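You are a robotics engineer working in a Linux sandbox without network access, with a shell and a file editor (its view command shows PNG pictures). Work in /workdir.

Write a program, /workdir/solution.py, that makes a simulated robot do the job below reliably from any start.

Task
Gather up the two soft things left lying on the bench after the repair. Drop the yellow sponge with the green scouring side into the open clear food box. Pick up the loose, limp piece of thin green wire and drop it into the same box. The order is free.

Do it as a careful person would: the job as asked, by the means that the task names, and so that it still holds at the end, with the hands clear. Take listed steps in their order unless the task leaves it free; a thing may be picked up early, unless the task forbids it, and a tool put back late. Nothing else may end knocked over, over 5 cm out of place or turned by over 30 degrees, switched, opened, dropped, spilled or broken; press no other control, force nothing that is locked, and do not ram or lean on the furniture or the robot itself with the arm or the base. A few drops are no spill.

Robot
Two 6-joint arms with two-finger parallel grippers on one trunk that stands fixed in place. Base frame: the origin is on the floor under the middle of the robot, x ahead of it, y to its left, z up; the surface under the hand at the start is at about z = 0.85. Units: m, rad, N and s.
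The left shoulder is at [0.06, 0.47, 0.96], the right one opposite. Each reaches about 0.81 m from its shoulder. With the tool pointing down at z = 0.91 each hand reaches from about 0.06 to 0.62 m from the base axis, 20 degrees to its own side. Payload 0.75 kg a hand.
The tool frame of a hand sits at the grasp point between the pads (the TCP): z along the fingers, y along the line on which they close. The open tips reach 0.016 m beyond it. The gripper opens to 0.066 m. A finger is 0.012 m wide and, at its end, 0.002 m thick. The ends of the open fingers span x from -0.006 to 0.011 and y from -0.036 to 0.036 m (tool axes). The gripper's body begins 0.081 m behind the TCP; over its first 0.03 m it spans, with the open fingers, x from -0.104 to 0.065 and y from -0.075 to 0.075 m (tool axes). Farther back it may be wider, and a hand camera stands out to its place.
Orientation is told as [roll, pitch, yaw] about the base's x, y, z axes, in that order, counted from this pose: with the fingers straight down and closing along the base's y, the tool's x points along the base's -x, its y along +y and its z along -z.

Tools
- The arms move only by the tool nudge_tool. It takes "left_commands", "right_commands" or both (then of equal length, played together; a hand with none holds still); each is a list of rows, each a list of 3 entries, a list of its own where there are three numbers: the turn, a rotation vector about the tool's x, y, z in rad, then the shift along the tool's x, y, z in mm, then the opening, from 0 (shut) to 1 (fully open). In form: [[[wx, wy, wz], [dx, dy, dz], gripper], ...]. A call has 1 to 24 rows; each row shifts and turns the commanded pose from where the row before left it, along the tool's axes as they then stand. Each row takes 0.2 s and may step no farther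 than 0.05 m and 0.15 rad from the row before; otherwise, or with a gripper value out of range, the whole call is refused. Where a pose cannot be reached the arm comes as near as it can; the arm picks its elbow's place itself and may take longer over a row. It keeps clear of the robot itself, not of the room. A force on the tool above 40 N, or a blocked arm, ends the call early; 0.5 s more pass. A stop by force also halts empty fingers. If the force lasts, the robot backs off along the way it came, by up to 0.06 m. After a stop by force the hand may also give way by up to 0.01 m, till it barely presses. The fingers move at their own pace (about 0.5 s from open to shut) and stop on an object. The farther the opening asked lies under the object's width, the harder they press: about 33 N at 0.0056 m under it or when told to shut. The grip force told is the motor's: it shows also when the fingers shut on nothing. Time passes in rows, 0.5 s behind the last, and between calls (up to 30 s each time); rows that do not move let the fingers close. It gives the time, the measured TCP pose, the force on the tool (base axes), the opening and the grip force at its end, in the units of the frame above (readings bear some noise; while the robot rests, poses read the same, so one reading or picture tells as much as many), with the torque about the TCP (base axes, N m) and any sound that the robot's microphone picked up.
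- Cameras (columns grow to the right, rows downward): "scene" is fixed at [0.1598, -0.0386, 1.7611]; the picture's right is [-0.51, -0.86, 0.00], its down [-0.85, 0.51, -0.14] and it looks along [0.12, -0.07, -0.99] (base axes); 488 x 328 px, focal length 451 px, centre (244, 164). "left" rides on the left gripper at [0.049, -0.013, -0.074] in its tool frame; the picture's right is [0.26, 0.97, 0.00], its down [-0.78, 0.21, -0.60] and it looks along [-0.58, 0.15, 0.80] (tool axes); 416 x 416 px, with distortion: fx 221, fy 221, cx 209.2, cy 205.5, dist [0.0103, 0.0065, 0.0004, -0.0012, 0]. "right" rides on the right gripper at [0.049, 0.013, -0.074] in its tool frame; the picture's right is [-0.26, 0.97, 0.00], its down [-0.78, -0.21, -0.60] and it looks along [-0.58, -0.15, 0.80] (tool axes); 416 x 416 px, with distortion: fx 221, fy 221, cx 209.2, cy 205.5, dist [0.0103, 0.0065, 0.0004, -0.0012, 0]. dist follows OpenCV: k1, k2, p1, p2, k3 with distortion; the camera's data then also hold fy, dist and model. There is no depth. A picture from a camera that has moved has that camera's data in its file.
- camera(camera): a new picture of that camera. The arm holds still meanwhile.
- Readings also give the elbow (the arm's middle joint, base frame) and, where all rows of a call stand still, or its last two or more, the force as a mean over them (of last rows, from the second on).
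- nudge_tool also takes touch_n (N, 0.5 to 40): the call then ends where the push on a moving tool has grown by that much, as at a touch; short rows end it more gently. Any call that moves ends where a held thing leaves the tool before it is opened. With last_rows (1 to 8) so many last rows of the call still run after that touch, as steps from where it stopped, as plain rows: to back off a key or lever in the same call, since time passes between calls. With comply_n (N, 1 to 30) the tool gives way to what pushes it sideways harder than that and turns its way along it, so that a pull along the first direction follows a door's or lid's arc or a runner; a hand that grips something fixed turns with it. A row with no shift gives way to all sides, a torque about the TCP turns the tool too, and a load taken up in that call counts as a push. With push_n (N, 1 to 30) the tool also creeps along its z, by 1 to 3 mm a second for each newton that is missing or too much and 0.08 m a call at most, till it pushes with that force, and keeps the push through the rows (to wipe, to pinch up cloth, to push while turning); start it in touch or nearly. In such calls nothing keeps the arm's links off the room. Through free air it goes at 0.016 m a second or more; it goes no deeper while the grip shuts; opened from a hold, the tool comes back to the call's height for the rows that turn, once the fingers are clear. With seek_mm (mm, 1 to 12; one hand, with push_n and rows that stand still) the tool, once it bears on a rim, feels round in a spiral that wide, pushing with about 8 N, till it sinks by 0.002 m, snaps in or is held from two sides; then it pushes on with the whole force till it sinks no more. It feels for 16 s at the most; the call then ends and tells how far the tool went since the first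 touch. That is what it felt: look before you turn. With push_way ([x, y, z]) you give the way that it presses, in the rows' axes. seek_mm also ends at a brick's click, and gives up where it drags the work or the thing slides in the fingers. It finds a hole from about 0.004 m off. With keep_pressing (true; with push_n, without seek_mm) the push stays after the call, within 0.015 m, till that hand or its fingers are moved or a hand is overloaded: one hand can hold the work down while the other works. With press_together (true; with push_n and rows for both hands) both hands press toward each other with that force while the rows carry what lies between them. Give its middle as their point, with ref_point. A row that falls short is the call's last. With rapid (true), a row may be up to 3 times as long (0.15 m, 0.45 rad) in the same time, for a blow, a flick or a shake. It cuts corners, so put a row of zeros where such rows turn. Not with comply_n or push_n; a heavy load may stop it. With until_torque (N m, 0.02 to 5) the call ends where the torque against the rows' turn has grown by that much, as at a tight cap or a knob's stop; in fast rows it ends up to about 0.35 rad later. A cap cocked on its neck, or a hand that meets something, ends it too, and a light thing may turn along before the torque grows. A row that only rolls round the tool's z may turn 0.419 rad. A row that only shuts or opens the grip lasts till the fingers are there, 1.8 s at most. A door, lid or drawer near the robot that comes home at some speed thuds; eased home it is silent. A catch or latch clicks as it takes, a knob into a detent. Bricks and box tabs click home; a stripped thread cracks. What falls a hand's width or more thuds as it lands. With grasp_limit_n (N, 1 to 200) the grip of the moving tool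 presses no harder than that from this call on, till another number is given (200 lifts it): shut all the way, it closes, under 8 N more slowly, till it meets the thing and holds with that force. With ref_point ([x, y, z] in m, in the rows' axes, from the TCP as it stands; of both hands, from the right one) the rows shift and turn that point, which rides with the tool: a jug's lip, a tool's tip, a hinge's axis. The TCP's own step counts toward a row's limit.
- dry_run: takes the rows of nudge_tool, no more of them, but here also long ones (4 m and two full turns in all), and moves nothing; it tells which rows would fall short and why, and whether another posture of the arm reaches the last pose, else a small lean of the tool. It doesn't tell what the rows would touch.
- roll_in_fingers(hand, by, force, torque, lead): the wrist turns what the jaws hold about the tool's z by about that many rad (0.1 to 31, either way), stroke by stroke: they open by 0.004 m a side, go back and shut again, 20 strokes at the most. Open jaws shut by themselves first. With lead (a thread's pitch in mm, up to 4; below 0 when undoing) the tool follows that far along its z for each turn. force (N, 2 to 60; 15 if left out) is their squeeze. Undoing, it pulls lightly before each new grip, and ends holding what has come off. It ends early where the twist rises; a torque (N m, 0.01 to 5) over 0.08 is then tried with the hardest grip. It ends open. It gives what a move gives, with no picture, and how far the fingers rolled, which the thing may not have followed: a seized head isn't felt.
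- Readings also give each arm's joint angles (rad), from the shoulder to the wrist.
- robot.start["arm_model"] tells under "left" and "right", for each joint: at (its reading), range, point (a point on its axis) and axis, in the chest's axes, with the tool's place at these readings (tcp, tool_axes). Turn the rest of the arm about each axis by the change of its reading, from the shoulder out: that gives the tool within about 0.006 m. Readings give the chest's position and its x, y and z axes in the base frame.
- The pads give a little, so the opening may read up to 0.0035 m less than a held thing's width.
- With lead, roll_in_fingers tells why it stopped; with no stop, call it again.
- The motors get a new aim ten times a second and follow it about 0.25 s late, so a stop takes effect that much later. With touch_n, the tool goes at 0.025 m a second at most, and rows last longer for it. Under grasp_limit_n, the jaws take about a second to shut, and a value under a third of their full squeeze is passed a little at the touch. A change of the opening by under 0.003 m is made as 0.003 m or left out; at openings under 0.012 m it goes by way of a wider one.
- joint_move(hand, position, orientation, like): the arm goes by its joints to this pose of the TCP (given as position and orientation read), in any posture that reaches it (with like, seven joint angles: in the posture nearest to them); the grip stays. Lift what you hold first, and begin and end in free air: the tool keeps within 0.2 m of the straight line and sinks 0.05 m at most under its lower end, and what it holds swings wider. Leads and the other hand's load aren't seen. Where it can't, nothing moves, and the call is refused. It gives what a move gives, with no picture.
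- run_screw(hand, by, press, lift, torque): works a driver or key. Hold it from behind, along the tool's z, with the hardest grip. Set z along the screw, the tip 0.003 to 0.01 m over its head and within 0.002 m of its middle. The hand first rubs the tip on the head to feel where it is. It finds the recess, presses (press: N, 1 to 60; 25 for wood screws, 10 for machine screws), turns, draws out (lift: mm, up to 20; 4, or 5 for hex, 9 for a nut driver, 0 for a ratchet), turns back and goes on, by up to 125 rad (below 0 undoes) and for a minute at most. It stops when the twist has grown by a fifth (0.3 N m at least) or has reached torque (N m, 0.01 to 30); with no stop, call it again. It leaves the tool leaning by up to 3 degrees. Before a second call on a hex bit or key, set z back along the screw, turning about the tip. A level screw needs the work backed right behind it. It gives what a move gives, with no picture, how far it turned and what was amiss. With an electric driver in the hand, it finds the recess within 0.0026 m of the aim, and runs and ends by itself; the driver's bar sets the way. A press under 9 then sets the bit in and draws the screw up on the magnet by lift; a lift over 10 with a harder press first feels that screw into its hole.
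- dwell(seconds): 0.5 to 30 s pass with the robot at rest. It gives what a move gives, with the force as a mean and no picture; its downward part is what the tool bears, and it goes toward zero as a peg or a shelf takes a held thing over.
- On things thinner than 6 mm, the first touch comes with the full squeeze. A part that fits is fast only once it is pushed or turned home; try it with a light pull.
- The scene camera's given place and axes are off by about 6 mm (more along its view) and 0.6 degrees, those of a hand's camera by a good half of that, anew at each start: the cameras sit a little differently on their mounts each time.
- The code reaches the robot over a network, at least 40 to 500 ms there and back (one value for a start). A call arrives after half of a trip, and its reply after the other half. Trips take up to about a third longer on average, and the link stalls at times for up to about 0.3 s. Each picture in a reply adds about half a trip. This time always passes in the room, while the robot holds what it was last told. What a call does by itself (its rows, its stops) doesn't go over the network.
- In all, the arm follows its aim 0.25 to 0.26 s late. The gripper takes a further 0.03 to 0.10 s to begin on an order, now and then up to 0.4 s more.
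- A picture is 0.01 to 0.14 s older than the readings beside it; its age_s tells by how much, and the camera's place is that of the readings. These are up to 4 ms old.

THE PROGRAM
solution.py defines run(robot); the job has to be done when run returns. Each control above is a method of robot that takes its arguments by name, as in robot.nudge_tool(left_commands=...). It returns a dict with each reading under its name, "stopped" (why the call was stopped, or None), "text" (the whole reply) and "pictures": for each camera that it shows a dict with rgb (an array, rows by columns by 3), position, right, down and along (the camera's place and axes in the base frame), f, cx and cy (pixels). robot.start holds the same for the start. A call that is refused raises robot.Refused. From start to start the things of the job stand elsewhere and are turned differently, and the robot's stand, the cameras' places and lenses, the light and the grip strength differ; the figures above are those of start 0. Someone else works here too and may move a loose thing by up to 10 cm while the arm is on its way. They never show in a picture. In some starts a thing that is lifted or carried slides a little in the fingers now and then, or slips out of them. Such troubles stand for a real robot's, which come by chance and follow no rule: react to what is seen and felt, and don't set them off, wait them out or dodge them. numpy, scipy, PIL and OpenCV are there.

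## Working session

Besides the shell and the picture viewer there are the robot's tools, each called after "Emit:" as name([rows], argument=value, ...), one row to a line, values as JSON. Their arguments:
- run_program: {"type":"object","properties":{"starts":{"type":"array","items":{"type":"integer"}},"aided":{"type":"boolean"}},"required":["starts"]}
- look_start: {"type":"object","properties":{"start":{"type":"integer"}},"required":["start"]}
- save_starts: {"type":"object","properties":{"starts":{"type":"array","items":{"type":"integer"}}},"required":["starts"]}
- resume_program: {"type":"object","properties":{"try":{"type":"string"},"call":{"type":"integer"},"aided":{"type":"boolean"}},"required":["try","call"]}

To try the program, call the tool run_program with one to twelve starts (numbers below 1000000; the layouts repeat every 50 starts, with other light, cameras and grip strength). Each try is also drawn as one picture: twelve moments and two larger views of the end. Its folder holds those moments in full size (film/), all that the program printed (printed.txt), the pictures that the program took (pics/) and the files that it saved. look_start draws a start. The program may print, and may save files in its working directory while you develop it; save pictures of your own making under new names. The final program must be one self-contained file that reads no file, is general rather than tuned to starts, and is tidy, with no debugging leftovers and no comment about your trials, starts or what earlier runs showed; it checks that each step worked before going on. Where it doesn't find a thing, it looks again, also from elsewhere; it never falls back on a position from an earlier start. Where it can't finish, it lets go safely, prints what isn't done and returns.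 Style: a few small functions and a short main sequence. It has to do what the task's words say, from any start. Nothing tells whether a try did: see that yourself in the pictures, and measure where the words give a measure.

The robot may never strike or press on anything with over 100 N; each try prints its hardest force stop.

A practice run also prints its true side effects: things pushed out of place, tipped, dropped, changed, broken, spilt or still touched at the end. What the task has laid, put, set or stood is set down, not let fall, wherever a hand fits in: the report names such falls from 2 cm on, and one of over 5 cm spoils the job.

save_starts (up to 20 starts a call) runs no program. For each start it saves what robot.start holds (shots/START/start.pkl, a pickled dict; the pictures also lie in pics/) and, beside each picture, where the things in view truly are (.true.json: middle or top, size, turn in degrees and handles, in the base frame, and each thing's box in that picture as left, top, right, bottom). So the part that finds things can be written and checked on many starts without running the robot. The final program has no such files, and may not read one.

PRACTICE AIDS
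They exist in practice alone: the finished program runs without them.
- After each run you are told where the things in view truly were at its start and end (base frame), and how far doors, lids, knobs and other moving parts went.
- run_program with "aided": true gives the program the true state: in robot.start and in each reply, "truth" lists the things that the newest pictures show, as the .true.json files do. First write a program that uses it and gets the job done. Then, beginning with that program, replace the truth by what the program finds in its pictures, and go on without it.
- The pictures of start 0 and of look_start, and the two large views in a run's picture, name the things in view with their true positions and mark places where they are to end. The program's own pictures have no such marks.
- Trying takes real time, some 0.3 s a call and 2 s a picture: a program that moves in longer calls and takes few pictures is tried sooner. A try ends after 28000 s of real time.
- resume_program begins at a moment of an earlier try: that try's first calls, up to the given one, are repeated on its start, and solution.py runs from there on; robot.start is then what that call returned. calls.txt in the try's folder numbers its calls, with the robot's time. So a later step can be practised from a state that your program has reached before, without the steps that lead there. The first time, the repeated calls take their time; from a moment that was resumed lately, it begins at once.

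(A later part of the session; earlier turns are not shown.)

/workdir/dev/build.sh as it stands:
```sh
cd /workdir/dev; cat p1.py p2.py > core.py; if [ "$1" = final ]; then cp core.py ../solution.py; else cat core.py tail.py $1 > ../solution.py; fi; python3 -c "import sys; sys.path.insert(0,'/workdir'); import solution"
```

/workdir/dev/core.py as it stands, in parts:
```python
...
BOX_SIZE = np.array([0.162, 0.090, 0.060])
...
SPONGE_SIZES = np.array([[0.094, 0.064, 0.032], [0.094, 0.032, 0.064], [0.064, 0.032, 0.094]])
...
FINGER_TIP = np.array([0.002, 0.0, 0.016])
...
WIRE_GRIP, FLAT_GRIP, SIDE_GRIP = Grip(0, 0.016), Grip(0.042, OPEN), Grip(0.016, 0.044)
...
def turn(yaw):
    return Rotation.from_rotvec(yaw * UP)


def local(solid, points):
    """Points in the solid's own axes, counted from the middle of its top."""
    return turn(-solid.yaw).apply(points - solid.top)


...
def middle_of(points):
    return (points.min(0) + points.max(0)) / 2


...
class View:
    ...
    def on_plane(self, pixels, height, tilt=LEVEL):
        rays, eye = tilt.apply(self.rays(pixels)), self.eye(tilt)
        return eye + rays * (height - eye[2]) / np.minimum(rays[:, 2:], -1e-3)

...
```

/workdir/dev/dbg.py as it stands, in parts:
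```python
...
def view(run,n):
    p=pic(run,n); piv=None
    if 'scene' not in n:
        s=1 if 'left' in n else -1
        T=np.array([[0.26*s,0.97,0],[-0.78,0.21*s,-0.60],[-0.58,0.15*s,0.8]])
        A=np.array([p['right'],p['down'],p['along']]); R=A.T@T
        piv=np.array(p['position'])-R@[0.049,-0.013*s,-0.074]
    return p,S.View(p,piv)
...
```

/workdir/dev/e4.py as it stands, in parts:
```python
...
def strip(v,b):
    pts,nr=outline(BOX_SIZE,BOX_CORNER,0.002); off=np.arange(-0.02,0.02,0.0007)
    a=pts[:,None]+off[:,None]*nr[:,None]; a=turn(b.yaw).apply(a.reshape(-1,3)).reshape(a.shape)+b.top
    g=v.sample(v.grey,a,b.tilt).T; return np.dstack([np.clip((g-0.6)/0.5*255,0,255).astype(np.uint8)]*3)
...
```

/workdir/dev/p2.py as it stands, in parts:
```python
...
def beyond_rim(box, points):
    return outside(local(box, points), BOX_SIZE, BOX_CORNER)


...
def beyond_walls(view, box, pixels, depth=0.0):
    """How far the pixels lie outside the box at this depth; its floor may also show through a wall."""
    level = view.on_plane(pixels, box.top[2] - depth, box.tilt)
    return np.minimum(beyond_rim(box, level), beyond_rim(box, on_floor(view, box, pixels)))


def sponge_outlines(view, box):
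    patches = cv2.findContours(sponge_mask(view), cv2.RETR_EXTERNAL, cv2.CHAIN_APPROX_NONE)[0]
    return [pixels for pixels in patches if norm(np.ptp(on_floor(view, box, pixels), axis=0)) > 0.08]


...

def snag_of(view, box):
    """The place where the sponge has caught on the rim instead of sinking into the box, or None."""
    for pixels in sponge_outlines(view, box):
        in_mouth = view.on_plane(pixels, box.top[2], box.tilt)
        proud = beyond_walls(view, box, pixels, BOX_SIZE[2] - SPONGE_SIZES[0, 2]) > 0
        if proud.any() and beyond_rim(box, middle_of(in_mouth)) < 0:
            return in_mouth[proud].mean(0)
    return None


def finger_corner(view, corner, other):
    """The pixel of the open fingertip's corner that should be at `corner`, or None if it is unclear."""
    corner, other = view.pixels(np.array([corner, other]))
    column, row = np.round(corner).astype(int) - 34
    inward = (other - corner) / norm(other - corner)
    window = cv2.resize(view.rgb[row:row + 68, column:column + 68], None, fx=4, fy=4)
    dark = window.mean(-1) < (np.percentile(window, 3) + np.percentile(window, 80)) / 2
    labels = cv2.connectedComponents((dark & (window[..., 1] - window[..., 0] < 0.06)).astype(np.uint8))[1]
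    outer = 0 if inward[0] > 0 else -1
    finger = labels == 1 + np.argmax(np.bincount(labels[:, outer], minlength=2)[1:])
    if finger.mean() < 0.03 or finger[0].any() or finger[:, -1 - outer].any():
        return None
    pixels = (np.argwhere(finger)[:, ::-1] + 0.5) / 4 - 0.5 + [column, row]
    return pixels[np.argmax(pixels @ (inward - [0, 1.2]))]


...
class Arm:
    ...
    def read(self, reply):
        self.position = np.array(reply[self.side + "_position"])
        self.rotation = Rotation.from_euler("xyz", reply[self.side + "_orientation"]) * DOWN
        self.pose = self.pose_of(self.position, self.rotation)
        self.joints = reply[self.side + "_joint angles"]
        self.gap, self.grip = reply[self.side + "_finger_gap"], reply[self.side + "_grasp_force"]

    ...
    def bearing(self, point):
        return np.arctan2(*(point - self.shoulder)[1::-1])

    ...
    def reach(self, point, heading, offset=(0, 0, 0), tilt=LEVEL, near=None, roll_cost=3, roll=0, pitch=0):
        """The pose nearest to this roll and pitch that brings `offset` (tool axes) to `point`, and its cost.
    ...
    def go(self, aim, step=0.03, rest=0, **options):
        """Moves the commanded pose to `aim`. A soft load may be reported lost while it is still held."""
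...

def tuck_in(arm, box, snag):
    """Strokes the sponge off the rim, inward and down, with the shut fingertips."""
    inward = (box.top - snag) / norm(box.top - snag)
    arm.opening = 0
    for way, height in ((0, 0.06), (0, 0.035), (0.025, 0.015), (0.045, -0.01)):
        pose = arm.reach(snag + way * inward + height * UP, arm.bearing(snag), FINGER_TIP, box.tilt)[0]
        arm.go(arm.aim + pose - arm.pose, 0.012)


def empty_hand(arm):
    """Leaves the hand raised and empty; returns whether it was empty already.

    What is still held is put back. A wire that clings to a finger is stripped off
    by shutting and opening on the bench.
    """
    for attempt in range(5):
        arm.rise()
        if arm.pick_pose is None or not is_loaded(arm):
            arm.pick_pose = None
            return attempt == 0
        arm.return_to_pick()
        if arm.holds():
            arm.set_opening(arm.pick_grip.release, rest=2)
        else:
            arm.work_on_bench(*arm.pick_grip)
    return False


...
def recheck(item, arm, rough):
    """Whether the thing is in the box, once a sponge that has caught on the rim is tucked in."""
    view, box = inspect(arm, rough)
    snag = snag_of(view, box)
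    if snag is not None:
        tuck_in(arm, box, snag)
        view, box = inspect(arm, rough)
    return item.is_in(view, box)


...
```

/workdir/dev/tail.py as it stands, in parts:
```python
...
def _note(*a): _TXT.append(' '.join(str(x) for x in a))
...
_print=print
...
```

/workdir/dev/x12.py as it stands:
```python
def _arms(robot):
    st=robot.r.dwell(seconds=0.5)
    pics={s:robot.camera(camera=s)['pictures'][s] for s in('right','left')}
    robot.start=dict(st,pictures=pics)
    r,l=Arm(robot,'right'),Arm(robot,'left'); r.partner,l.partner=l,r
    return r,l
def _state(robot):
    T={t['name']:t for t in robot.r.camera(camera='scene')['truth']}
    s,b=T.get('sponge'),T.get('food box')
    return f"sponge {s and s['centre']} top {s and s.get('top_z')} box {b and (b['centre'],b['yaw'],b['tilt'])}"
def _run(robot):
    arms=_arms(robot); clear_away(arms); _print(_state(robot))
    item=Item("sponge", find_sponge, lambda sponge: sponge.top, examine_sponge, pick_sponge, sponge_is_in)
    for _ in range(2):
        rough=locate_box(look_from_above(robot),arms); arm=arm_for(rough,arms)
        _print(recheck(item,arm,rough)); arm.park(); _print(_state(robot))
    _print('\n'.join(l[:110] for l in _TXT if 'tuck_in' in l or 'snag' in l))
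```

Emit:
resume_program(try="040_start116", call=79, aided=true)

```text
start 116: the program ran to its end; ended at 142 s after 27 calls; force stops 0; side effects: none; picture: runs/095_start116/film.png
truly, at the start (base frame, m): sponge middle [0.562, -0.335, 0.866]; food box middle [0.518, 0.024, 0.88], turned -172.0 degrees; green wire middle [0.563, -0.218, 0.851]
truly, at the end (base frame, m): sponge middle [0.498, 0.024, 0.872]; food box middle [0.506, 0.025, 0.88], turned -169.0 degrees; green wire middle [0.472, 0.023, 0.855]
truly, parts that move: throttle slider slides from 0 (shut) to 40 (open) mm: -0 at the start, -0 to -0 on the way, -0 at the end; front left wheel turns from 0 (shut) to 360 (open) degrees: -0 at the start, -0 to -0 on the way, -0 at the end; pickup wheel turns from 0 (shut) to 360 (open) degrees: -0 at the start, -0 to -0 on the way, -0 at the end; suspension arm turns from 0 (shut) to 7 (open) degrees: -0 at the start, -0 to -0 on the way, -0 at the end; suspension arm turns from 0 (shut) to 7 (open) degrees: -0 at the start, -0 to -0 on the way, -0 at the end; front right wheel turns from 0 (shut) to 360 (open) degrees: 0 at the start, 0 to 0 on the way, 0 at the end; pickup wheel turns from 0 (shut) to 360 (open) degrees: -0 at the start, -0 to -0 on the way, -0 at the end; steering knuckle turns from 0 (shut) to 16 (open) degrees: 0 at the start, 0 to 0 on the way, 0 at the end
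sponge [0.54, 0.03, 0.896] top 0.937 box ([0.518, 0.025, 0.88], -171.0, 0)
True
sponge [0.498, 0.024, 0.872] top 0.889 box ([0.506, 0.025, 0.88], -169.0, 0)
True
sponge [0.498, 0.024, 0.872] top 0.889 box ([0.506, 0.025, 0.88], -169.0, 0)
     snag_of [592.8  35.7 911.1]
8 t116.0 l tuck_in<recheck [579.1  40.8 989.6] [ -4 -40 -36] Fz 1.6 gap 0.0 25.4  
9 t117.2 l tuck_in<recheck [585.7  41.6 959.6] [ -4 -39 -37] Fz -3.5 gap 0.0 25.9  
10 t118.7 l tuck_in<recheck [566.3  39.3 939.1] [ -4 -32 -37] Fz -3.2 gap 0.0 25.6  
11 t120.1 l tuck_in<recheck [547.2  34.2 923. ] [ -4 -28 -37] Fz 3.9 gap 0.0 25.9  
     snag_of None
```

```bash
cd /workdir/dev; cat > x13.py <<'E'
_drop=drop_in; _N=[0]
def drop_in(arm, held, box):
    if arm.pick_grip is FLAT_GRIP and not _N[0]:
        _N[0]=1
        k=int(abs(arm.robot.start['right_position'][0])*1e4)%6
        off=[(0.04,0),(-0.04,0),(0,0.014),(0,-0.014),(0.03,0.008),(-0.03,-0.008)][k]
        _note('PRINT OFFSET',off)
        box=box._replace(top=box.top+turn(box.yaw).apply([*off,0.012]))
    _drop(arm,held,box)
_run0=_run
def _run(robot):
    _run0(robot)
    _print(' | '.join(l.strip()[:60].replace('Starting over: ','').replace('PRINT ','') for l in _TXT if 'PRINT' in l or 'snag_of' in l or 'sponge_is_in' in l))
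E
sh build.sh x13.py
```

```text
(no output)
```

Emit:
run_program(starts=[2016,2002,2011,2019,2025,2030,2037,2044], aided=true)

```text
start 2016: the program ran to its end; ended at 221 s after 150 calls; force stops 0; side effects: none; picture: runs/096_start2016/film.png
truly, at the start (base frame, m): sponge middle [0.562, -0.335, 0.866]; food box middle [0.518, 0.024, 0.88], turned -172.0 degrees; green wire middle [0.563, -0.218, 0.851]; transmitter power switch middle [0.645, -0.638, 0.892], slid to 0.0 (shut 0.0, open 0.012); steering wheel middle [0.657, -0.7, 0.894], turned to 45.0 degrees (shut 0.0, open 90.0); throttle slider middle [0.637, -0.592, 0.892], slid to -0.0 (shut 0.0, open 0.04); marker cone middle [0.615, -0.875, 0.871], turned -67.0 degrees; marker cone middle [0.655, -0.805, 0.871], turned -90.0 degrees; radio transmitter middle [0.696, -0.65, 0.893], turned -90.0 degrees
truly, at the end (base frame, m): sponge middle [0.508, 0.023, 0.871]; food box middle [0.518, 0.024, 0.88], turned -172.0 degrees
truly, parts that move: transmitter power switch slides from 0 (shut) to 12 (open) mm: 0 at the start, 0 to 0 on the way, 0 at the end; steering wheel turns from 0 (shut) to 90 (open) degrees: 45 at the start, 45 to 45 on the way, 45 at the end; throttle slider slides from 0 (shut) to 40 (open) mm: -0 at the start, -0 to -0 on the way, -0 at the end; front left wheel turns from 0 (shut) to 360 (open) degrees: -0 at the start, -0 to -0 on the way, -0 at the end; suspension arm turns from 0 (shut) to 7 (open) degrees: -0 at the start, -0 to -0 on the way, -0 at the end; pickup wheel turns from 0 (shut) to 360 (open) degrees: -0 at the start, -0 to -0 on the way, -0 at the end; steering knuckle turns from 0 (shut) to 16 (open) degrees: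 0 at the start, 0 to 0 on the way, 0 at the end; front right wheel turns from 0 (shut) to 360 (open) degrees: 0 at the start, 0 to 0 on the way, 0 at the end
OFFSET (0.03, 0.008) | sponge_is_in True

start 2002: the program ran to its end; ended at 100 s after 75 calls; force stops 0; side effects: none; picture: runs/096_start2002/film.png
truly, at the start (base frame, m): sponge middle [0.357, -0.137, 0.866]; food box middle [0.471, 0.025, 0.88], turned 52.0 degrees; green wire middle [0.563, -0.118, 0.851]
truly, at the end (base frame, m): sponge middle [0.474, 0.036, 0.888]; food box middle [0.471, 0.025, 0.88], turned 51.0 degrees
truly, parts that move: front left wheel turns from 0 (shut) to 360 (open) degrees: -0 at the start, -0 to -0 on the way, -0 at the end; suspension arm turns from 0 (shut) to 7 (open) degrees: -0 at the start, -0 to -0 on the way, -0 at the end; servo lead turns from 0 (shut) to 50 (open) degrees: -0 at the start, -0 to -0 on the way, -0 at the end; servo lead turns from 0 (shut) to 50 (open) degrees: 0 at the start, 0 to 0 on the way, 0 at the end; steering knuckle turns from 0 (shut) to 16 (open) degrees: 0 at the start, 0 to 0 on the way, 0 at the end; front right wheel turns from 0 (shut) to 360 (open) degrees: 0 at the start, 0 to 0 on the way, 0 at the end; suspension arm turns from 0 (shut) to 7 (open) degrees: -0 at the start, -0 to -0 on the way, -0 at the end; motor fan turns from 0 (shut) to 360 (open) degrees: -0 at the start, -0 to -0 on the way, -0 at the end
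OFFSET (0, 0.014) | sponge_is_in True

start 2011: the program ran to its end; ended at 158 s after 130 calls; force stops 0; side effects: none; picture: runs/096_start2011/film.png
truly, at the start (base frame, m): sponge middle [0.498, -0.34, 0.866]; food box middle [0.381, -0.115, 0.88], turned -89.0 degrees; green wire middle [0.513, -0.218, 0.851]; used cable tie middle [0.581, 0.563, 0.852], turned -70.0 degrees; used cable tie middle [0.612, 0.552, 0.852], turned -20.0 degrees; used cable tie middle [0.641, 0.542, 0.852], turned 30.0 degrees; spare shock absorber middle [0.605, 0.637, 0.856], turned -78.0 degrees; car stand middle [0.69, 0.43, 0.876], turned 0.0 degrees; spare shock absorber middle [0.663, 0.591, 0.856], turned -23.0 degrees; spare wheel middle [0.565, 0.735, 0.863], turned -50.0 degrees; spare wheel middle [0.645, 0.7, 0.863], turned 30.0 degrees; front left wheel middle [0.687, -0.152, 0.88], turned to -0.0 degrees (shut 0.0, open 360.0); servo lead middle [0.72, -0.213, 0.861], turned to -0.0 degrees (shut 0.0, open 50.0); servo lead middle [0.735, -0.205, 0.888], turned to 0.0 degrees (shut 0.0, open 50.0); rally car shell middle [0.752, -0.343, 0.89], turned -27.0 degrees; spare wheel middle [0.55, 0.825, 0.863], turned -90.0 degrees
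truly, at the end (base frame, m): sponge middle [0.382, -0.114, 0.872]; food box middle [0.381, -0.115, 0.88], turned -89.0 degrees; throttle slider middle [0.587, -0.592, 0.892], slid to -0.0 (shut 0.0, open 0.04); transmitter power switch middle [0.595, -0.638, 0.892], slid to 0.0 (shut 0.0, open 0.012); used cable tie middle [0.581, 0.563, 0.852], turned -70.0 degrees; spare wheel middle [0.565, 0.735, 0.863], turned -50.0 degrees; steering wheel middle [0.607, -0.7, 0.894], turned to 45.0 degrees (shut 0.0, open 90.0); spare shock absorber middle [0.605, 0.637, 0.856], turned -78.0 degrees; used cable tie middle [0.612, 0.552, 0.852], turned -20.0 degrees
truly, parts that move: front left wheel turns from 0 (shut) to 360 (open) degrees: -0 at the start, -0 to -0 on the way, -0 at the end; servo lead turns from 0 (shut) to 50 (open) degrees: -0 at the start, -0 to -0 on the way, -0 at the end; servo lead turns from 0 (shut) to 50 (open) degrees: 0 at the start, 0 to 0 on the way, 0 at the end; steering wheel turns from 0 (shut) to 90 (open) degrees: 45 at the start, 45 to 45 on the way, 45 at the end; pickup wheel turns from 0 (shut) to 360 (open) degrees: -0 at the start, -0 to -0 on the way, -0 at the end; suspension arm turns from 0 (shut) to 7 (open) degrees: -0 at the start, -0 to -0 on the way, -0 at the end; servo lead turns from 0 (shut) to 50 (open) degrees: -0 at the start, -0 to -0 on the way, -0 at the end; front right wheel turns from 0 (shut) to 360 (open) degrees: 0 at the start, 0 to 0 on the way, 0 at the end
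OFFSET (0.03, 0.008) | sponge_is_in True

start 2019: the program ran to its end; ended at 242 s after 201 calls; force stops 0; side effects: none; picture: runs/096_start2019/film.png
truly, at the start (base frame, m): sponge middle [0.43, -0.369, 0.866]; food box middle [0.432, 0.081, 0.88], turned -24.0 degrees; green wire middle [0.513, -0.168, 0.851]
truly, at the end (base frame, m): sponge middle [0.431, 0.083, 0.872]; food box middle [0.432, 0.081, 0.88], turned -24.0 degrees; throttle slider middle [0.587, -0.542, 0.892], slid to -0.0 (shut 0.0, open 0.04); transmitter power switch middle [0.595, -0.588, 0.892], slid to 0.0 (shut 0.0, open 0.012); steering wheel middle [0.607, -0.65, 0.894], turned to 45.0 degrees (shut 0.0, open 90.0)
truly, parts that move: throttle slider slides from 0 (shut) to 40 (open) mm: -0 at the start, -0 to -0 on the way, -0 at the end; transmitter power switch slides from 0 (shut) to 12 (open) mm: 0 at the start, 0 to 0 on the way, 0 at the end; steering wheel turns from 0 (shut) to 90 (open) degrees: 45 at the start, 45 to 45 on the way, 45 at the end; front left wheel turns from 0 (shut) to 360 (open) degrees: -0 at the start, -0 to -0 on the way, -0 at the end; servo lead turns from 0 (shut) to 50 (open) degrees: -0 at the start, -0 to -0 on the way, -0 at the end; servo lead turns from 0 (shut) to 50 (open) degrees: 0 at the start, 0 to 0 on the way, 0 at the end; suspension arm turns from 0 (shut) to 7 (open) degrees: -0 at the start, -0 to -0 on the way, -0 at the end; suspension arm turns from 0 (shut) to 7 (open) degrees: -0 at the start, -0 to -0 on the way, -0 at the end
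OFFSET (0, 0.014) | sponge_is_in True

start 2025: the program ran to its end; ended at 115 s after 73 calls; force stops 0; side effects: none; picture: runs/096_start2025/film.png
truly, at the start (base frame, m): sponge middle [0.392, -0.321, 0.866]; food box middle [0.514, 0.012, 0.88], turned -179.0 degrees; green wire middle [0.563, -0.168, 0.851]
truly, at the end (base frame, m): sponge middle [0.498, 0.014, 0.89]; food box middle [0.514, 0.012, 0.88], turned -179.0 degrees; green wire middle [0.518, 0.03, 0.855]
truly, parts that move: front left wheel turns from 0 (shut) to 360 (open) degrees: -0 at the start, -0 to -0 on the way, -0 at the end; suspension arm turns from 0 (shut) to 7 (open) degrees: -0 at the start, -0 to -0 on the way, -0 at the end; suspension arm turns from 0 (shut) to 7 (open) degrees: -0 at the start, -0 to -0 on the way, -0 at the end; servo lead turns from 0 (shut) to 50 (open) degrees: -0 at the start, -0 to -0 on the way, -0 at the end; servo lead turns from 0 (shut) to 50 (open) degrees: 0 at the start, 0 to 0 on the way, 0 at the end; servo lead turns from 0 (shut) to 50 (open) degrees: -0 at the start, -0 to -0 on the way, -0 at the end; steering knuckle turns from 0 (shut) to 16 (open) degrees: 0 at the start, 0 to 0 on the way, 0 at the end; front right wheel turns from 0 (shut) to 360 (open) degrees: 0 at the start, 0 to 0 on the way, 0 at the end
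OFFSET (-0.03, -0.008) | sponge_is_in True

start 2030: the program ran to its end; ended at 202 s after 124 calls; force stops 0; side effects: none; picture: runs/096_start2030/film.png
truly, at the start (base frame, m): sponge middle [0.48, -0.333, 0.866]; food box middle [0.485, -0.004, 0.88], turned 11.0 degrees; green wire middle [0.563, -0.118, 0.851]
truly, at the end (base frame, m): sponge middle [0.466, 0.032, 0.893]; food box middle [0.484, 0.036, 0.88], turned 13.0 degrees; green wire middle [0.489, 0.056, 0.856]
truly, parts that move: front left wheel turns from 0 (shut) to 360 (open) degrees: -0 at the start, -0 to -0 on the way, -0 at the end; suspension arm turns from 0 (shut) to 7 (open) degrees: -0 at the start, -0 to -0 on the way, -0 at the end; servo lead turns from 0 (shut) to 50 (open) degrees: -0 at the start, -0 to -0 on the way, 0 at the end; suspension arm turns from 0 (shut) to 7 (open) degrees: -0 at the start, -0 to -0 on the way, -0 at the end; steering knuckle turns from 0 (shut) to 16 (open) degrees: 0 at the start, 0 to 0 on the way, 0 at the end; front right wheel turns from 0 (shut) to 360 (open) degrees: 0 at the start, 0 to 0 on the way, 0 at the end; servo lead turns from 0 (shut) to 50 (open) degrees: -0 at the start, -0 to -0 on the way, -0 at the end; servo lead turns from 0 (shut) to 50 (open) degrees: 0 at the start, 0 to 0 on the way, 0 at the end
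OFFSET (0.04, 0) | sponge_is_in False | snag_of [568.8  10.9 914.5] | the box is not where it was | snag_of [450.9 -47.2 915.4] | sponge_is_in True | the wire does not lie where it was sigh | the wire does not lie where it was sigh

start 2037: the program ran to its end; ended at 103 s after 80 calls; force stops 0; side effects: none; picture: runs/096_start2037/film.png
truly, at the start (base frame, m): sponge middle [0.448, -0.379, 0.866]; food box middle [0.439, -0.118, 0.88], turned 111.0 degrees; green wire middle [0.563, -0.218, 0.851]
truly, at the end (base frame, m): sponge middle [0.428, -0.112, 0.888]; food box middle [0.439, -0.118, 0.88], turned 111.0 degrees; green wire middle [0.424, -0.129, 0.855]; throttle slider middle [0.637, -0.592, 0.892], slid to -0.0 (shut 0.0, open 0.04)
truly, parts that move: front left wheel turns from 0 (shut) to 360 (open) degrees: -0 at the start, -0 to -0 on the way, -0 at the end; suspension arm turns from 0 (shut) to 7 (open) degrees: -0 at the start, -0 to -0 on the way, -0 at the end; servo lead turns from 0 (shut) to 50 (open) degrees: -0 at the start, -0 to -0 on the way, -0 at the end; servo lead turns from 0 (shut) to 50 (open) degrees: 0 at the start, 0 to 0 on the way, 0 at the end; steering knuckle turns from 0 (shut) to 16 (open) degrees: 0 at the start, 0 to 0 on the way, 0 at the end; front right wheel turns from 0 (shut) to 360 (open) degrees: 0 at the start, 0 to 0 on the way, 0 at the end; pickup wheel turns from 0 (shut) to 360 (open) degrees: -0 at the start, -0 to -0 on the way, -0 at the end; rear left wheel turns from 0 (shut) to 360 (open) degrees: -0 at the start, -0 to -0 on the way, -0 at the end
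OFFSET (0, -0.014) | sponge_is_in True

start 2044: the program ran to its end; ended at 120 s after 78 calls; force stops 0; side effects: none; picture: runs/096_start2044/film.png
truly, at the start (base frame, m): sponge middle [0.438, -0.343, 0.866]; food box middle [0.428, -0.003, 0.88], turned 82.0 degrees; green wire middle [0.463, -0.168, 0.851]; front left wheel middle [0.637, -0.102, 0.88], turned to -0.0 degrees (shut 0.0, open 360.0)
truly, at the end (base frame, m): sponge middle [0.426, -0.031, 0.899]; food box middle [0.428, -0.003, 0.88], turned 82.0 degrees; throttle slider middle [0.537, -0.542, 0.892], slid to -0.0 (shut 0.0, open 0.04); transmitter power switch middle [0.545, -0.588, 0.892], slid to 0.0 (shut 0.0, open 0.012); steering wheel middle [0.557, -0.65, 0.894], turned to 45.0 degrees (shut 0.0, open 90.0); radio transmitter middle [0.596, -0.6, 0.893], turned -90.0 degrees; spare shock absorber middle [0.555, 0.687, 0.856], turned -78.0 degrees; marker cone middle [0.555, -0.755, 0.871], turned -90.0 degrees; spare shock absorber middle [0.613, 0.641, 0.856], turned -23.0 degrees
truly, parts that move: front left wheel turns from 0 (shut) to 360 (open) degrees: -0 at the start, -0 to -0 on the way, -0 at the end; throttle slider slides from 0 (shut) to 40 (open) mm: -0 at the start, -0 to -0 on the way, -0 at the end; transmitter power switch slides from 0 (shut) to 12 (open) mm: 0 at the start, 0 to 0 on the way, 0 at the end; steering wheel turns from 0 (shut) to 90 (open) degrees: 45 at the start, 45 to 45 on the way, 45 at the end; suspension arm turns from 0 (shut) to 7 (open) degrees: -0 at the start, -0 to -0 on the way, -0 at the end; servo lead turns from 0 (shut) to 50 (open) degrees: 0 at the start, 0 to 0 on the way, 0 at the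 end; servo lead turns from 0 (shut) to 50 (open) degrees: -0 at the start, -0 to -0 on the way, -0 at the end; steering knuckle turns from 0 (shut) to 16 (open) degrees: 0 at the start, 0 to 0 on the way, 0 at the end
OFFSET (-0.04, 0) | sponge_is_in True
```

```bash
cd /workdir/dev; python3 chk.py 096 >/dev/null; for s in 2002 2025 2030 2037 2044; do grep "TRUE sponge" ../runs/096_start$s/notes.txt | tail -1; done; sed -n '/OFFSET/,$p' ../runs/096_start2030/notes.txt | grep -v "TRUE green" | cut -c1-150 | sed -n 14,75p
```

```text
      TRUE sponge (0.474, 0.036, 0.888) 0.922
      TRUE sponge (0.498, 0.014, 0.89) 0.926
      TRUE sponge (0.466, 0.032, 0.893) 0.931
      TRUE sponge (0.428, -0.112, 0.888) 0.922
      TRUE sponge (0.426, -0.031, 0.899) 0.943
67 t100.5 r set_opening<drop_in [523.1  -5.6 953.7] [ 10 -38  14] Fz 3.4 gap 0.0661 0.1  
      TRUE sponge (0.522, 0.007, 0.905) 0.954
68 t101.7 r drop_in<drop_in [522.3  -7.5 964.5] [  9 -37  14] Fz -4.3 gap 0.0661 0.0  
      TRUE sponge (0.525, 0.005, 0.904) 0.952
69 t102.8 r set_opening<is_loaded [522.5  -5.7 965.5] [ 10 -37  14] Fz 2.8 gap 0.0419 0.1  
70 t104.0 r rise<empty_hand [522.   -7.  981.3] [  9 -36  14] Fz -7.5 gap 0.0419 0.1  
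71 t105.0 r set_opening<is_loaded [522.2  -7.5 985.6] [  9 -36  14] Fz -6.2 gap 0.0419 0.0  
72 t106.8 r look_at<inspect [431.8 -38.  987.5] [  5 -11  10] Fz -8.0 gap 0.0661 0.1  
73 PIC 16 right look_at<inspect
     find_box top[486 -14 915] yaw10.8 tilt[-5.8 -6.3] h60 s0.54
     sponge_is_in False
74 t111.7 r park<clear_away [ 238.3 -560.3 1092.2] [ 1 -1 18] Fz -9.5 gap 0.0661 0.0  
75 t112.7 r park<clear_away [ 238.  -559.  1095.8] [ 1  0 17] Fz -10.2 gap 0.0661 0.1  
76 PIC 17 scene look_from_above
     find_box top[489 -14 911] yaw9.4 tilt[ 0. -0.] h60 s0.69
     find_wire n29 mid[455 -10 850] span52
     find_sponge top[525   1 882] yaw39.1 tilt[0. 0.] h32 s0.59
77 t119.0 r look_at<inspect [ 435.1  -48.2 1007.5] [ 9 -9  9] Fz -9.5 gap 0.0661 0.1  
78 PIC 18 right look_at<inspect
     find_box top[482 -15 914] yaw11.0 tilt[-6.9 -5.1] h60 s0.61
79 t121.2 r look_at<inspect [ 414.1  -42.4 1005.6] [ 6 -7 10] Fz -4.1 gap 0.0661 0.0  
80 PIC 19 right look_at<inspect
     find_box top[479 -11 914] yaw11.2 tilt[-4.3 -3.8] h60 s0.56
     snag_of [568.8  10.9 914.5]
81 t127.0 r tuck_in<recheck [556.5   4.  985.9] [  8 -43  38] Fz -3.8 gap 0.0 17.7  
82 t128.4 r tuck_in<recheck [564.    5.3 965.2] [  8 -43  38] Fz -0.4 gap 0.0 18.8  
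83 t130.0 r tuck_in<recheck [544.8  -2.  943.5] [  7 -36  39] Fz 5.1 gap 0.0 18.6  
      TRUE sponge (0.511, -0.001, 0.896) 0.943
84 t131.7 r tuck_in<recheck [521.4  -4.3 930.9] [  6 -29  40] Fz 4.1 gap 0.0 18.2  
      TRUE sponge (0.495, -0.004, 0.892) 0.937
85 t133.5 r rise<look_at [519.2  -4.1 958.7] [  6 -30  38] Fz -7.1 gap 0.0 18.2  
      TRUE sponge (0.499, -0.002, 0.9) 0.949
86 t135.5 r look_at<inspect [439.  -43.5 984. ] [ 8 -8 10] Fz -3.7 gap 0.0657 0.0  
      TRUE sponge (0.454, 0.001, 0.898) 0.939
      TRUE food box (0.476, 0.009, 0.88) 18.0 0
87 PIC 20 right look_at<inspect
     find_box top[485   1 915] yaw17.7 tilt[-6.6 -8.2] h60 s0.54
88 t137.6 r look_at<inspect [415.9 -41.1 986.1] [ 5 -6 10] Fz 0.1 gap 0.0657 0.1  
89 PIC 21 right look_at<inspect
     find_box top[475   3 916] yaw18.2 tilt[-4.4 -6.2] h60 s0.69
90 t139.7 r look_at<inspect [ 420.4  -46.2 1006.1] [ 6 -7 10] Fz -8.5 gap 0.0657 0.0  
91 PIC 22 right look_at<inspect
     find_box top[474   1 915] yaw18.2 tilt[-5.1 -5.9] h60 s0.75
92 t142.1 r look_at<inspect [441.6 -36.3 989.5] [  6 -12   9] Fz -3.7 gap 0.0657 0.0  
93 PIC 23 right look_at<inspect
     find_box top[490   4 916] yaw17.4 tilt[-4.4 -9.8] h60 s0.56
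PRINT Starting over: the box is not where it was
94 t146.8 r park<clear_away [ 242.5 -556.7 1093.2] [ 1  1 17] Fz -9.5 gap 0.0657 0.1  
95 t147.8 r park<clear_away [ 241.2 -558.8 1093.7] [ 1  1 17] Fz -3.6 gap 0.0657 0.1  
96 PIC 24 scene look_from_above
     find_box top[477  -2 909] yaw18.0 tilt[0. 0.] h60 s0.74
     find_wire None
     find_sponge top[453  -1 884] yaw17.5 tilt[-0. -0.] h32 s0.63
97 t154.2 r look_at<inspect [ 424.8  -36.3 1006. ] [  6 -11  18] Fz -9.2 gap 0.0657 0.0  
98 PIC 25 right look_at<inspect
     find_box top[475   2 915] yaw18.2 tilt[-4.2 -6. ] h60 s0.80
     snag_of [450.9 -47.2 915.4]
99 t157.5 r tuck_in<recheck [448.2 -45.7 995. ] [  7 -13  46] Fz 5.6 gap 0.0 17.9  
100 t159.1 r tuck_in<recheck [448.9 -48.8 962.2] [  8 -10  46] Fz -5.6 gap 0.0 18.0  
101 t160.7 r tuck_in<recheck [461.2 -30.  945.7] [  7 -13  46] Fz -4.5 gap 0.0 17.8  
      TRUE sponge (0.456, 0.008, 0.895) 0.936
      TRUE food box (0.477, 0.014, 0.88) 16.0 0
```

View /workdir/view/a.png

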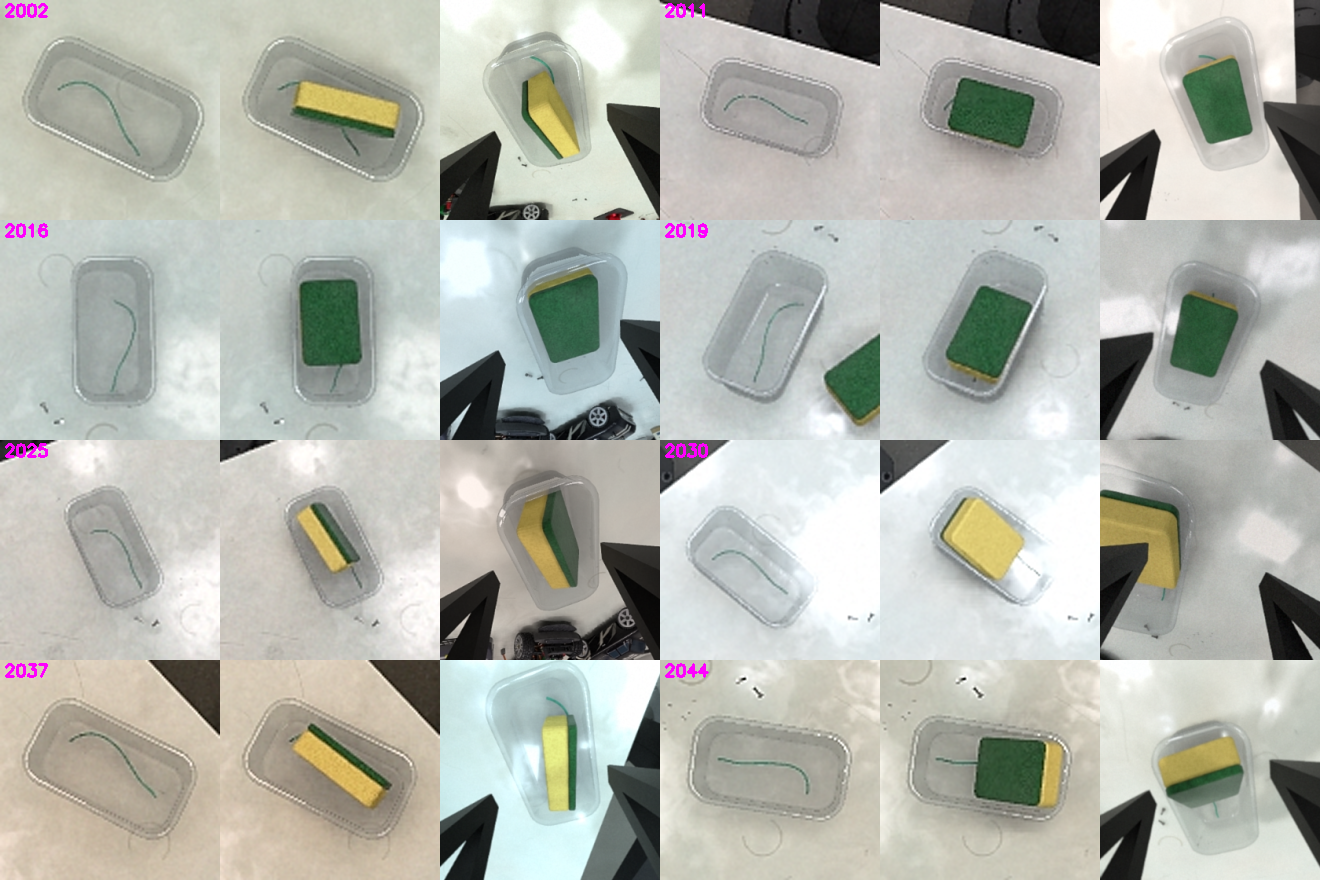

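```bash
cd /workdir/dev; python3 - <<'E'
s=open('p2.py').read()
old=s[s.index('def snag_of'):s.index('def finger_corner')]
new='''def snagged_end(view, box):
    """The end of the box, 1 or -1, at which the sponge has caught on the rim instead of sinking in; else 0."""
    for pixels in sponge_outlines(view, box):
        in_mouth = view.on_plane(pixels, box.top[2], box.tilt)
        proud = beyond_walls(view, box, pixels, BOX_SIZE[2] - SPONGE_SIZES[0, 2]) > 0
        if proud.any() and beyond_rim(box, middle_of(in_mouth)) < 0:
            return np.sign(local(box, in_mouth[proud].mean(0))[0])
    return 0


'''
s=s.replace(old,new)
old=s[s.index('def tuck_in'):s.index('def empty_hand')]
new='''def tuck_in(arm, box, end):
    """Strokes the sponge off that end of the rim, inward and down, with the shut fingertips."""
    arm.opening = 0
    for way, height in ((0.085, 0.06), (0.085, 0.035), (0.06, 0.015), (0.04, -0.01), (0.04, 0.08)):
        point = box.top + turn(box.yaw).apply([end * way, 0, height])
        arm.go(arm.aim + arm.reach(point, arm.bearing(point), FINGER_TIP, box.tilt)[0] - arm.pose, 0.012)


'''
s=s.replace(old,new)
s=s.replace('''    snag = snag_of(view, box)
    if snag is not None:
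        tuck_in(arm, box, snag)
''','''    end = snagged_end(view, box)
    if end:
        tuck_in(arm, box, end)
''')
open('p2.py','w').write(s)
t=open('tail.py').read()
t=t.replace("'snag_of'","'snagged_end'")
open('tail.py','w').write(t)
E
sed -i "s/'snag_of' in l/'snagged_end' in l/" x13.py; sh build.sh x12.py
```

```text
(no output)
```

Emit:
resume_program(try="085_start9016", call=80, aided=true)

```text
start 9016: the program ran to its end; ended at 147 s after 29 calls; force stops 0; side effects: none; picture: runs/097_start9016/film.png
truly, at the start (base frame, m): sponge middle [0.562, -0.335, 0.866]; food box middle [0.518, 0.024, 0.88], turned -172.0 degrees; green wire middle [0.563, -0.218, 0.851]
truly, at the end (base frame, m): sponge middle [0.502, 0.024, 0.871]; food box middle [0.51, 0.025, 0.88], turned -170.0 degrees; green wire middle [0.473, 0.025, 0.855]
truly, parts that move: front left wheel turns from 0 (shut) to 360 (open) degrees: -0 at the start, -0 to -0 on the way, -0 at the end; pickup wheel turns from 0 (shut) to 360 (open) degrees: -0 at the start, -0 to -0 on the way, -0 at the end; steering knuckle turns from 0 (shut) to 16 (open) degrees: 0 at the start, 0 to 0 on the way, 0 at the end; front right wheel turns from 0 (shut) to 360 (open) degrees: 0 at the start, 0 to 0 on the way, 0 at the end; pickup wheel turns from 0 (shut) to 360 (open) degrees: -0 at the start, -0 to -0 on the way, -0 at the end; pickup wheel turns from 0 (shut) to 360 (open) degrees: -0 at the start, -0 to -0 on the way, -0 at the end; motor fan turns from 0 (shut) to 360 (open) degrees: -0 at the start, -0 to -0 on the way, -0 at the end; rear left wheel turns from 0 (shut) to 360 (open) degrees: -0 at the start, -0 to -0 on the way, -0 at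 the end
sponge [0.541, 0.029, 0.897] top 0.939 box ([0.518, 0.024, 0.88], -171.0, 0)
True
sponge [0.502, 0.024, 0.871] top 0.888 box ([0.51, 0.025, 0.88], -170.0, 0)
True
sponge [0.502, 0.024, 0.871] top 0.888 box ([0.51, 0.025, 0.88], -170.0, 0)
     snagged_end 1.0
12 t122.4 l tuck_in<recheck [592.1  41.5 980.5] [ -1 -41 -39] Fz -0.8 gap 0.0 26.0  
13 t123.6 l tuck_in<recheck [595.7  40.5 960.8] [  0 -41 -39] Fz 2.0 gap 0.0 26.1  
14 t125.0 l tuck_in<recheck [573.9  40.  939.8] [  0 -34 -40] Fz -1.6 gap 0.0 26.0  
15 t126.5 l tuck_in<recheck [552.6  33.9 915.5] [  0 -29 -42] Fz 2.0 gap 0.0 25.5  
16 t128.8 l tuck_in<recheck [549.6  33.3 972.6] [  0 -33 -41] Fz -4.2 gap 0.0 25.6  
     snagged_end 0
```

Emit:
resume_program(try="066_start8030", call=75, aided=true)

```text
start 8030: the program ran to its end; ended at 158 s after 23 calls; force stops 0; side effects: none; picture: runs/098_start8030/film.png
truly, at the start (base frame, m): sponge middle [0.48, -0.333, 0.866]; food box middle [0.485, -0.004, 0.88], turned 11.0 degrees; green wire middle [0.563, -0.118, 0.851]
truly, at the end (base frame, m): sponge middle [0.488, 0.027, 0.871]; food box middle [0.478, 0.026, 0.88], turned 7.0 degrees; green wire middle [0.438, 0.027, 0.856]
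truly, parts that move: front left wheel turns from 0 (shut) to 360 (open) degrees: -0 at the start, -0 to -0 on the way, -0 at the end; suspension arm turns from 0 (shut) to 7 (open) degrees: -0 at the start, -0 to -0 on the way, -0 at the end; suspension arm turns from 0 (shut) to 7 (open) degrees: -0 at the start, -0 to -0 on the way, -0 at the end; steering knuckle turns from 0 (shut) to 16 (open) degrees: 0 at the start, 0 to 0 on the way, 0 at the end; front right wheel turns from 0 (shut) to 360 (open) degrees: 0 at the start, 0 to 0 on the way, 0 at the end; pickup wheel turns from 0 (shut) to 360 (open) degrees: -0 at the start, -0 to -0 on the way, -0 at the end; servo lead turns from 0 (shut) to 50 (open) degrees: -0 at the start, -0 to -0 on the way, -0 at the end; pickup wheel turns from 0 (shut) to 360 (open) degrees: -0 at the start, -0 to -0 on the way, -0 at the end
sponge [0.498, 0.026, 0.895] top 0.935 box ([0.478, 0.026, 0.88], 7.0, 0)
True
sponge [0.488, 0.027, 0.871] top 0.888 box ([0.478, 0.026, 0.88], 7.0, 0)
True
sponge [0.488, 0.027, 0.871] top 0.888 box ([0.478, 0.026, 0.88], 7.0, 0)
     snagged_end 1.0
6 t129.2 l tuck_in<recheck [563.4  44.1 984.8] [  0 -34 -40] Fz -4.0 gap 0.0 15.2  
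7 t130.6 l tuck_in<recheck [567.   41.4 966.9] [  1 -34 -41] Fz 7.7 gap 0.0 15.1  
8 t132.4 l tuck_in<recheck [544.2  41.3 938.7] [  0 -27 -42] Fz -0.3 gap 0.0 15.2  
9 t134.1 l tuck_in<recheck [522.8  36.8 913.3] [  1 -21 -43] Fz 4.1 gap 0.0 15.3  
10 t136.9 l tuck_in<recheck [519.8  37.5 973.6] [  0 -27 -43] Fz -9.0 gap 0.0 15.7  
     snagged_end 0
```

Emit:
resume_program(try="040_start116", call=79, aided=true)

```text
start 116: the program ran to its end; ended at 141 s after 25 calls; force stops 0; side effects: none; picture: runs/099_start116/film.png
truly, at the start (base frame, m): sponge middle [0.562, -0.335, 0.866]; food box middle [0.518, 0.024, 0.88], turned -172.0 degrees; green wire middle [0.563, -0.218, 0.851]
truly, at the end (base frame, m): sponge middle [0.528, 0.026, 0.873]; food box middle [0.518, 0.025, 0.88], turned -171.0 degrees; green wire middle [0.512, 0.015, 0.855]
truly, parts that move: throttle slider slides from 0 (shut) to 40 (open) mm: -0 at the start, -0 to -0 on the way, -0 at the end; front left wheel turns from 0 (shut) to 360 (open) degrees: -0 at the start, -0 to -0 on the way, -0 at the end; pickup wheel turns from 0 (shut) to 360 (open) degrees: -0 at the start, -0 to -0 on the way, -0 at the end; suspension arm turns from 0 (shut) to 7 (open) degrees: -0 at the start, -0 to -0 on the way, -0 at the end; suspension arm turns from 0 (shut) to 7 (open) degrees: -0 at the start, -0 to -0 on the way, -0 at the end; front right wheel turns from 0 (shut) to 360 (open) degrees: 0 at the start, 0 to 0 on the way, 0 at the end; pickup wheel turns from 0 (shut) to 360 (open) degrees: -0 at the start, -0 to -0 on the way, -0 at the end; steering knuckle turns from 0 (shut) to 16 (open) degrees: 0 at the start, 0 to 0 on the way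, 0 at the end
sponge [0.54, 0.03, 0.896] top 0.937 box ([0.518, 0.025, 0.88], -171.0, 0)
True
sponge [0.528, 0.026, 0.873] top 0.891 box ([0.518, 0.025, 0.88], -171.0, 0)
True
sponge [0.528, 0.026, 0.873] top 0.891 box ([0.518, 0.025, 0.88], -171.0, 0)
     snagged_end 1.0
8 t116.2 l tuck_in<recheck [590.6  44.1 985.6] [ -4 -43 -36] Fz -3.5 gap 0.0 25.4  
9 t117.4 l tuck_in<recheck [599.   43.  960.3] [ -4 -42 -36] Fz -3.1 gap 0.0 25.7  
10 t118.8 l tuck_in<recheck [578.4  41.3 940.6] [ -3 -35 -38] Fz -3.3 gap 0.0 25.6  
11 t120.3 l tuck_in<recheck [558.6  35.8 922.4] [ -3 -30 -39] Fz 3.8 gap 0.0 25.9  
12 t122.8 l tuck_in<recheck [553.9  37.1 971.9] [ -3 -33 -40] Fz -7.3 gap 0.0 25.8  
     snagged_end 0
```

Emit:
resume_program(try="096_start2030", call=75, aided=true)

```text
start 2030: the program ran to its end; ended at 176 s after 36 calls; force stops 0; side effects: none; picture: runs/100_start2030/film.png
truly, at the start (base frame, m): sponge middle [0.48, -0.333, 0.866]; food box middle [0.485, -0.004, 0.88], turned 11.0 degrees; green wire middle [0.563, -0.118, 0.851]
truly, at the end (base frame, m): sponge middle [0.461, -0.008, 0.897]; food box middle [0.484, -0.003, 0.88], turned 11.0 degrees
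truly, parts that move: front left wheel turns from 0 (shut) to 360 (open) degrees: -0 at the start, -0 to -0 on the way, -0 at the end; suspension arm turns from 0 (shut) to 7 (open) degrees: -0 at the start, -0 to -0 on the way, -0 at the end; servo lead turns from 0 (shut) to 50 (open) degrees: -0 at the start, -0 to -0 on the way, -0 at the end; suspension arm turns from 0 (shut) to 7 (open) degrees: -0 at the start, -0 to -0 on the way, -0 at the end; steering knuckle turns from 0 (shut) to 16 (open) degrees: 0 at the start, 0 to 0 on the way, 0 at the end; front right wheel turns from 0 (shut) to 360 (open) degrees: 0 at the start, 0 to 0 on the way, 0 at the end; motor fan turns from 0 (shut) to 360 (open) degrees: -0 at the start, -0 to -0 on the way, -0 at the end; rear left wheel turns from 0 (shut) to 360 (open) degrees: -0 at the start, -0 to -0 on the way, -0 at the end
sponge [0.525, 0.005, 0.904] top 0.952 box ([0.485, -0.004, 0.88], 11.0, 0)
False
sponge [0.485, -0.007, 0.904] top 0.953 box ([0.484, -0.003, 0.88], 11.0, 0)
True
sponge [0.461, -0.008, 0.897] top 0.939 box ([0.484, -0.003, 0.88], 11.0, 0)
     snagged_end 1.0
8 t128.8 r tuck_in<recheck [546.7   2.9 985.7] [  7 -40  40] Fz -3.8 gap 0.0 17.6  
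9 t130.2 r tuck_in<recheck [554.2   2.6 964.4] [  7 -40  40] Fz -3.2 gap 0.0 18.0  
10 t131.8 r tuck_in<recheck [536.6  -5.8 946.8] [  5 -33  42] Fz 4.9 gap 0.0 18.5  
11 t133.5 r tuck_in<recheck [513.2  -6.1 931.3] [  5 -28  43] Fz 8.4 gap 0.0 18.0  
12 t135.9 r tuck_in<recheck [506.6  -6.6 966.3] [  6 -29  43] Fz -8.0 gap 0.0 17.7  
     snagged_end 1.0
24 t160.2 r tuck_in<recheck [546.8   4.3 980.1] [  5 -41  41] Fz -4.5 gap 0.0 17.7  
25 t161.6 r tuck_in<recheck [553.9   5.3 956. ] [  5 -40  41] Fz -4.7 gap 0.0 18.2  
26 t163.2 r tuck_in<recheck [ 5.354e+02 -6.000e-01  9.377e+02] [  4 -34  42] Fz -1.2 gap 0.0 18.5  
27 t164.8 r tuck_in<recheck [5.129e+02 7.000e-01 9.178e+02] [  4 -28  44] Fz 3.3 gap 0.0 17.5  
28 t167.5 r tuck_in<recheck [511.   -2.  965.4] [  4 -31  44] Fz -8.9 gap 0.0 17.8
```

```bash
cd /workdir/dev; sh build.sh final; cp ../solution.py solution_101.py; diff solution_076.py ../solution.py; python3 -m pyflakes ../solution.py 2>&1 | head; awk 'length>120' ../solution.py | wc -l
```

```text
369,372c369,372
< def shows_inside(view, box, pixels):
<     """Whether all the pixels lie within the box's mouth, or on its floor as seen through a wall."""
<     in_mouth = view.on_plane(pixels, box.top[2], box.tilt)
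<     return np.minimum(beyond_rim(box, in_mouth), beyond_rim(box, on_floor(view, box, pixels))).max() < 0
---
> def beyond_walls(view, box, pixels, depth=0.0):
>     """How far the pixels lie outside the box at this depth; its floor may also show through a wall."""
>     level = view.on_plane(pixels, box.top[2] - depth, box.tilt)
>     return np.minimum(beyond_rim(box, level), beyond_rim(box, on_floor(view, box, pixels)))
375c375
< def sponge_is_in(view, box):
---
> def sponge_outlines(view, box):
377,378c377,381
<     return any(shows_inside(view, box, pixels) for pixels in patches
<                if norm(np.ptp(on_floor(view, box, pixels), axis=0)) > 0.08)
---
>     return [pixels for pixels in patches if norm(np.ptp(on_floor(view, box, pixels), axis=0)) > 0.08]
> 
> 
> def sponge_is_in(view, box):
>     return any(beyond_walls(view, box, pixels).max() < 0 for pixels in sponge_outlines(view, box))
382c385
<     return any(shows_inside(view, box, pixels) for pixels in wire_strands(view)
---
>     return any(beyond_walls(view, box, pixels).max() < 0 for pixels in wire_strands(view)
385a389,398
> def snagged_end(view, box):
>     """The end of the box, 1 or -1, at which the sponge has caught on the rim instead of sinking in; else 0."""
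>     for pixels in sponge_outlines(view, box):
>         in_mouth = view.on_plane(pixels, box.top[2], box.tilt)
>         proud = beyond_walls(view, box, pixels, BOX_SIZE[2] - SPONGE_SIZES[0, 2]) > 0
>         if proud.any() and beyond_rim(box, middle_of(in_mouth)) < 0:
>             return np.sign(local(box, in_mouth[proud].mean(0))[0])
>     return 0
> 
> 
868a882,889
> def tuck_in(arm, box, end):
>     """Strokes the sponge off that end of the rim, inward and down, with the shut fingertips."""
>     arm.opening = 0
>     for way, height in ((0.085, 0.06), (0.085, 0.035), (0.06, 0.015), (0.04, -0.01), (0.04, 0.08)):
>         point = box.top + turn(box.yaw).apply([end * way, 0, height])
>         arm.go(arm.aim + arm.reach(point, arm.bearing(point), FINGER_TIP, box.tilt)[0] - arm.pose, 0.012)
> 
> 
948a970,979
> def recheck(item, arm, rough):
>     """Whether the thing is in the box, once a sponge that has caught on the rim is tucked in."""
>     view, box = inspect(arm, rough)
>     end = snagged_end(view, box)
>     if end:
>         tuck_in(arm, box, end)
>         view, box = inspect(arm, rough)
>     return item.is_in(view, box)
> 
> 
954c985
<         item.done = item.is_in(*inspect(arm, rough))
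---
>         item.done = recheck(item, arm, rough)
python3.13: No module named pyflakes
0
```

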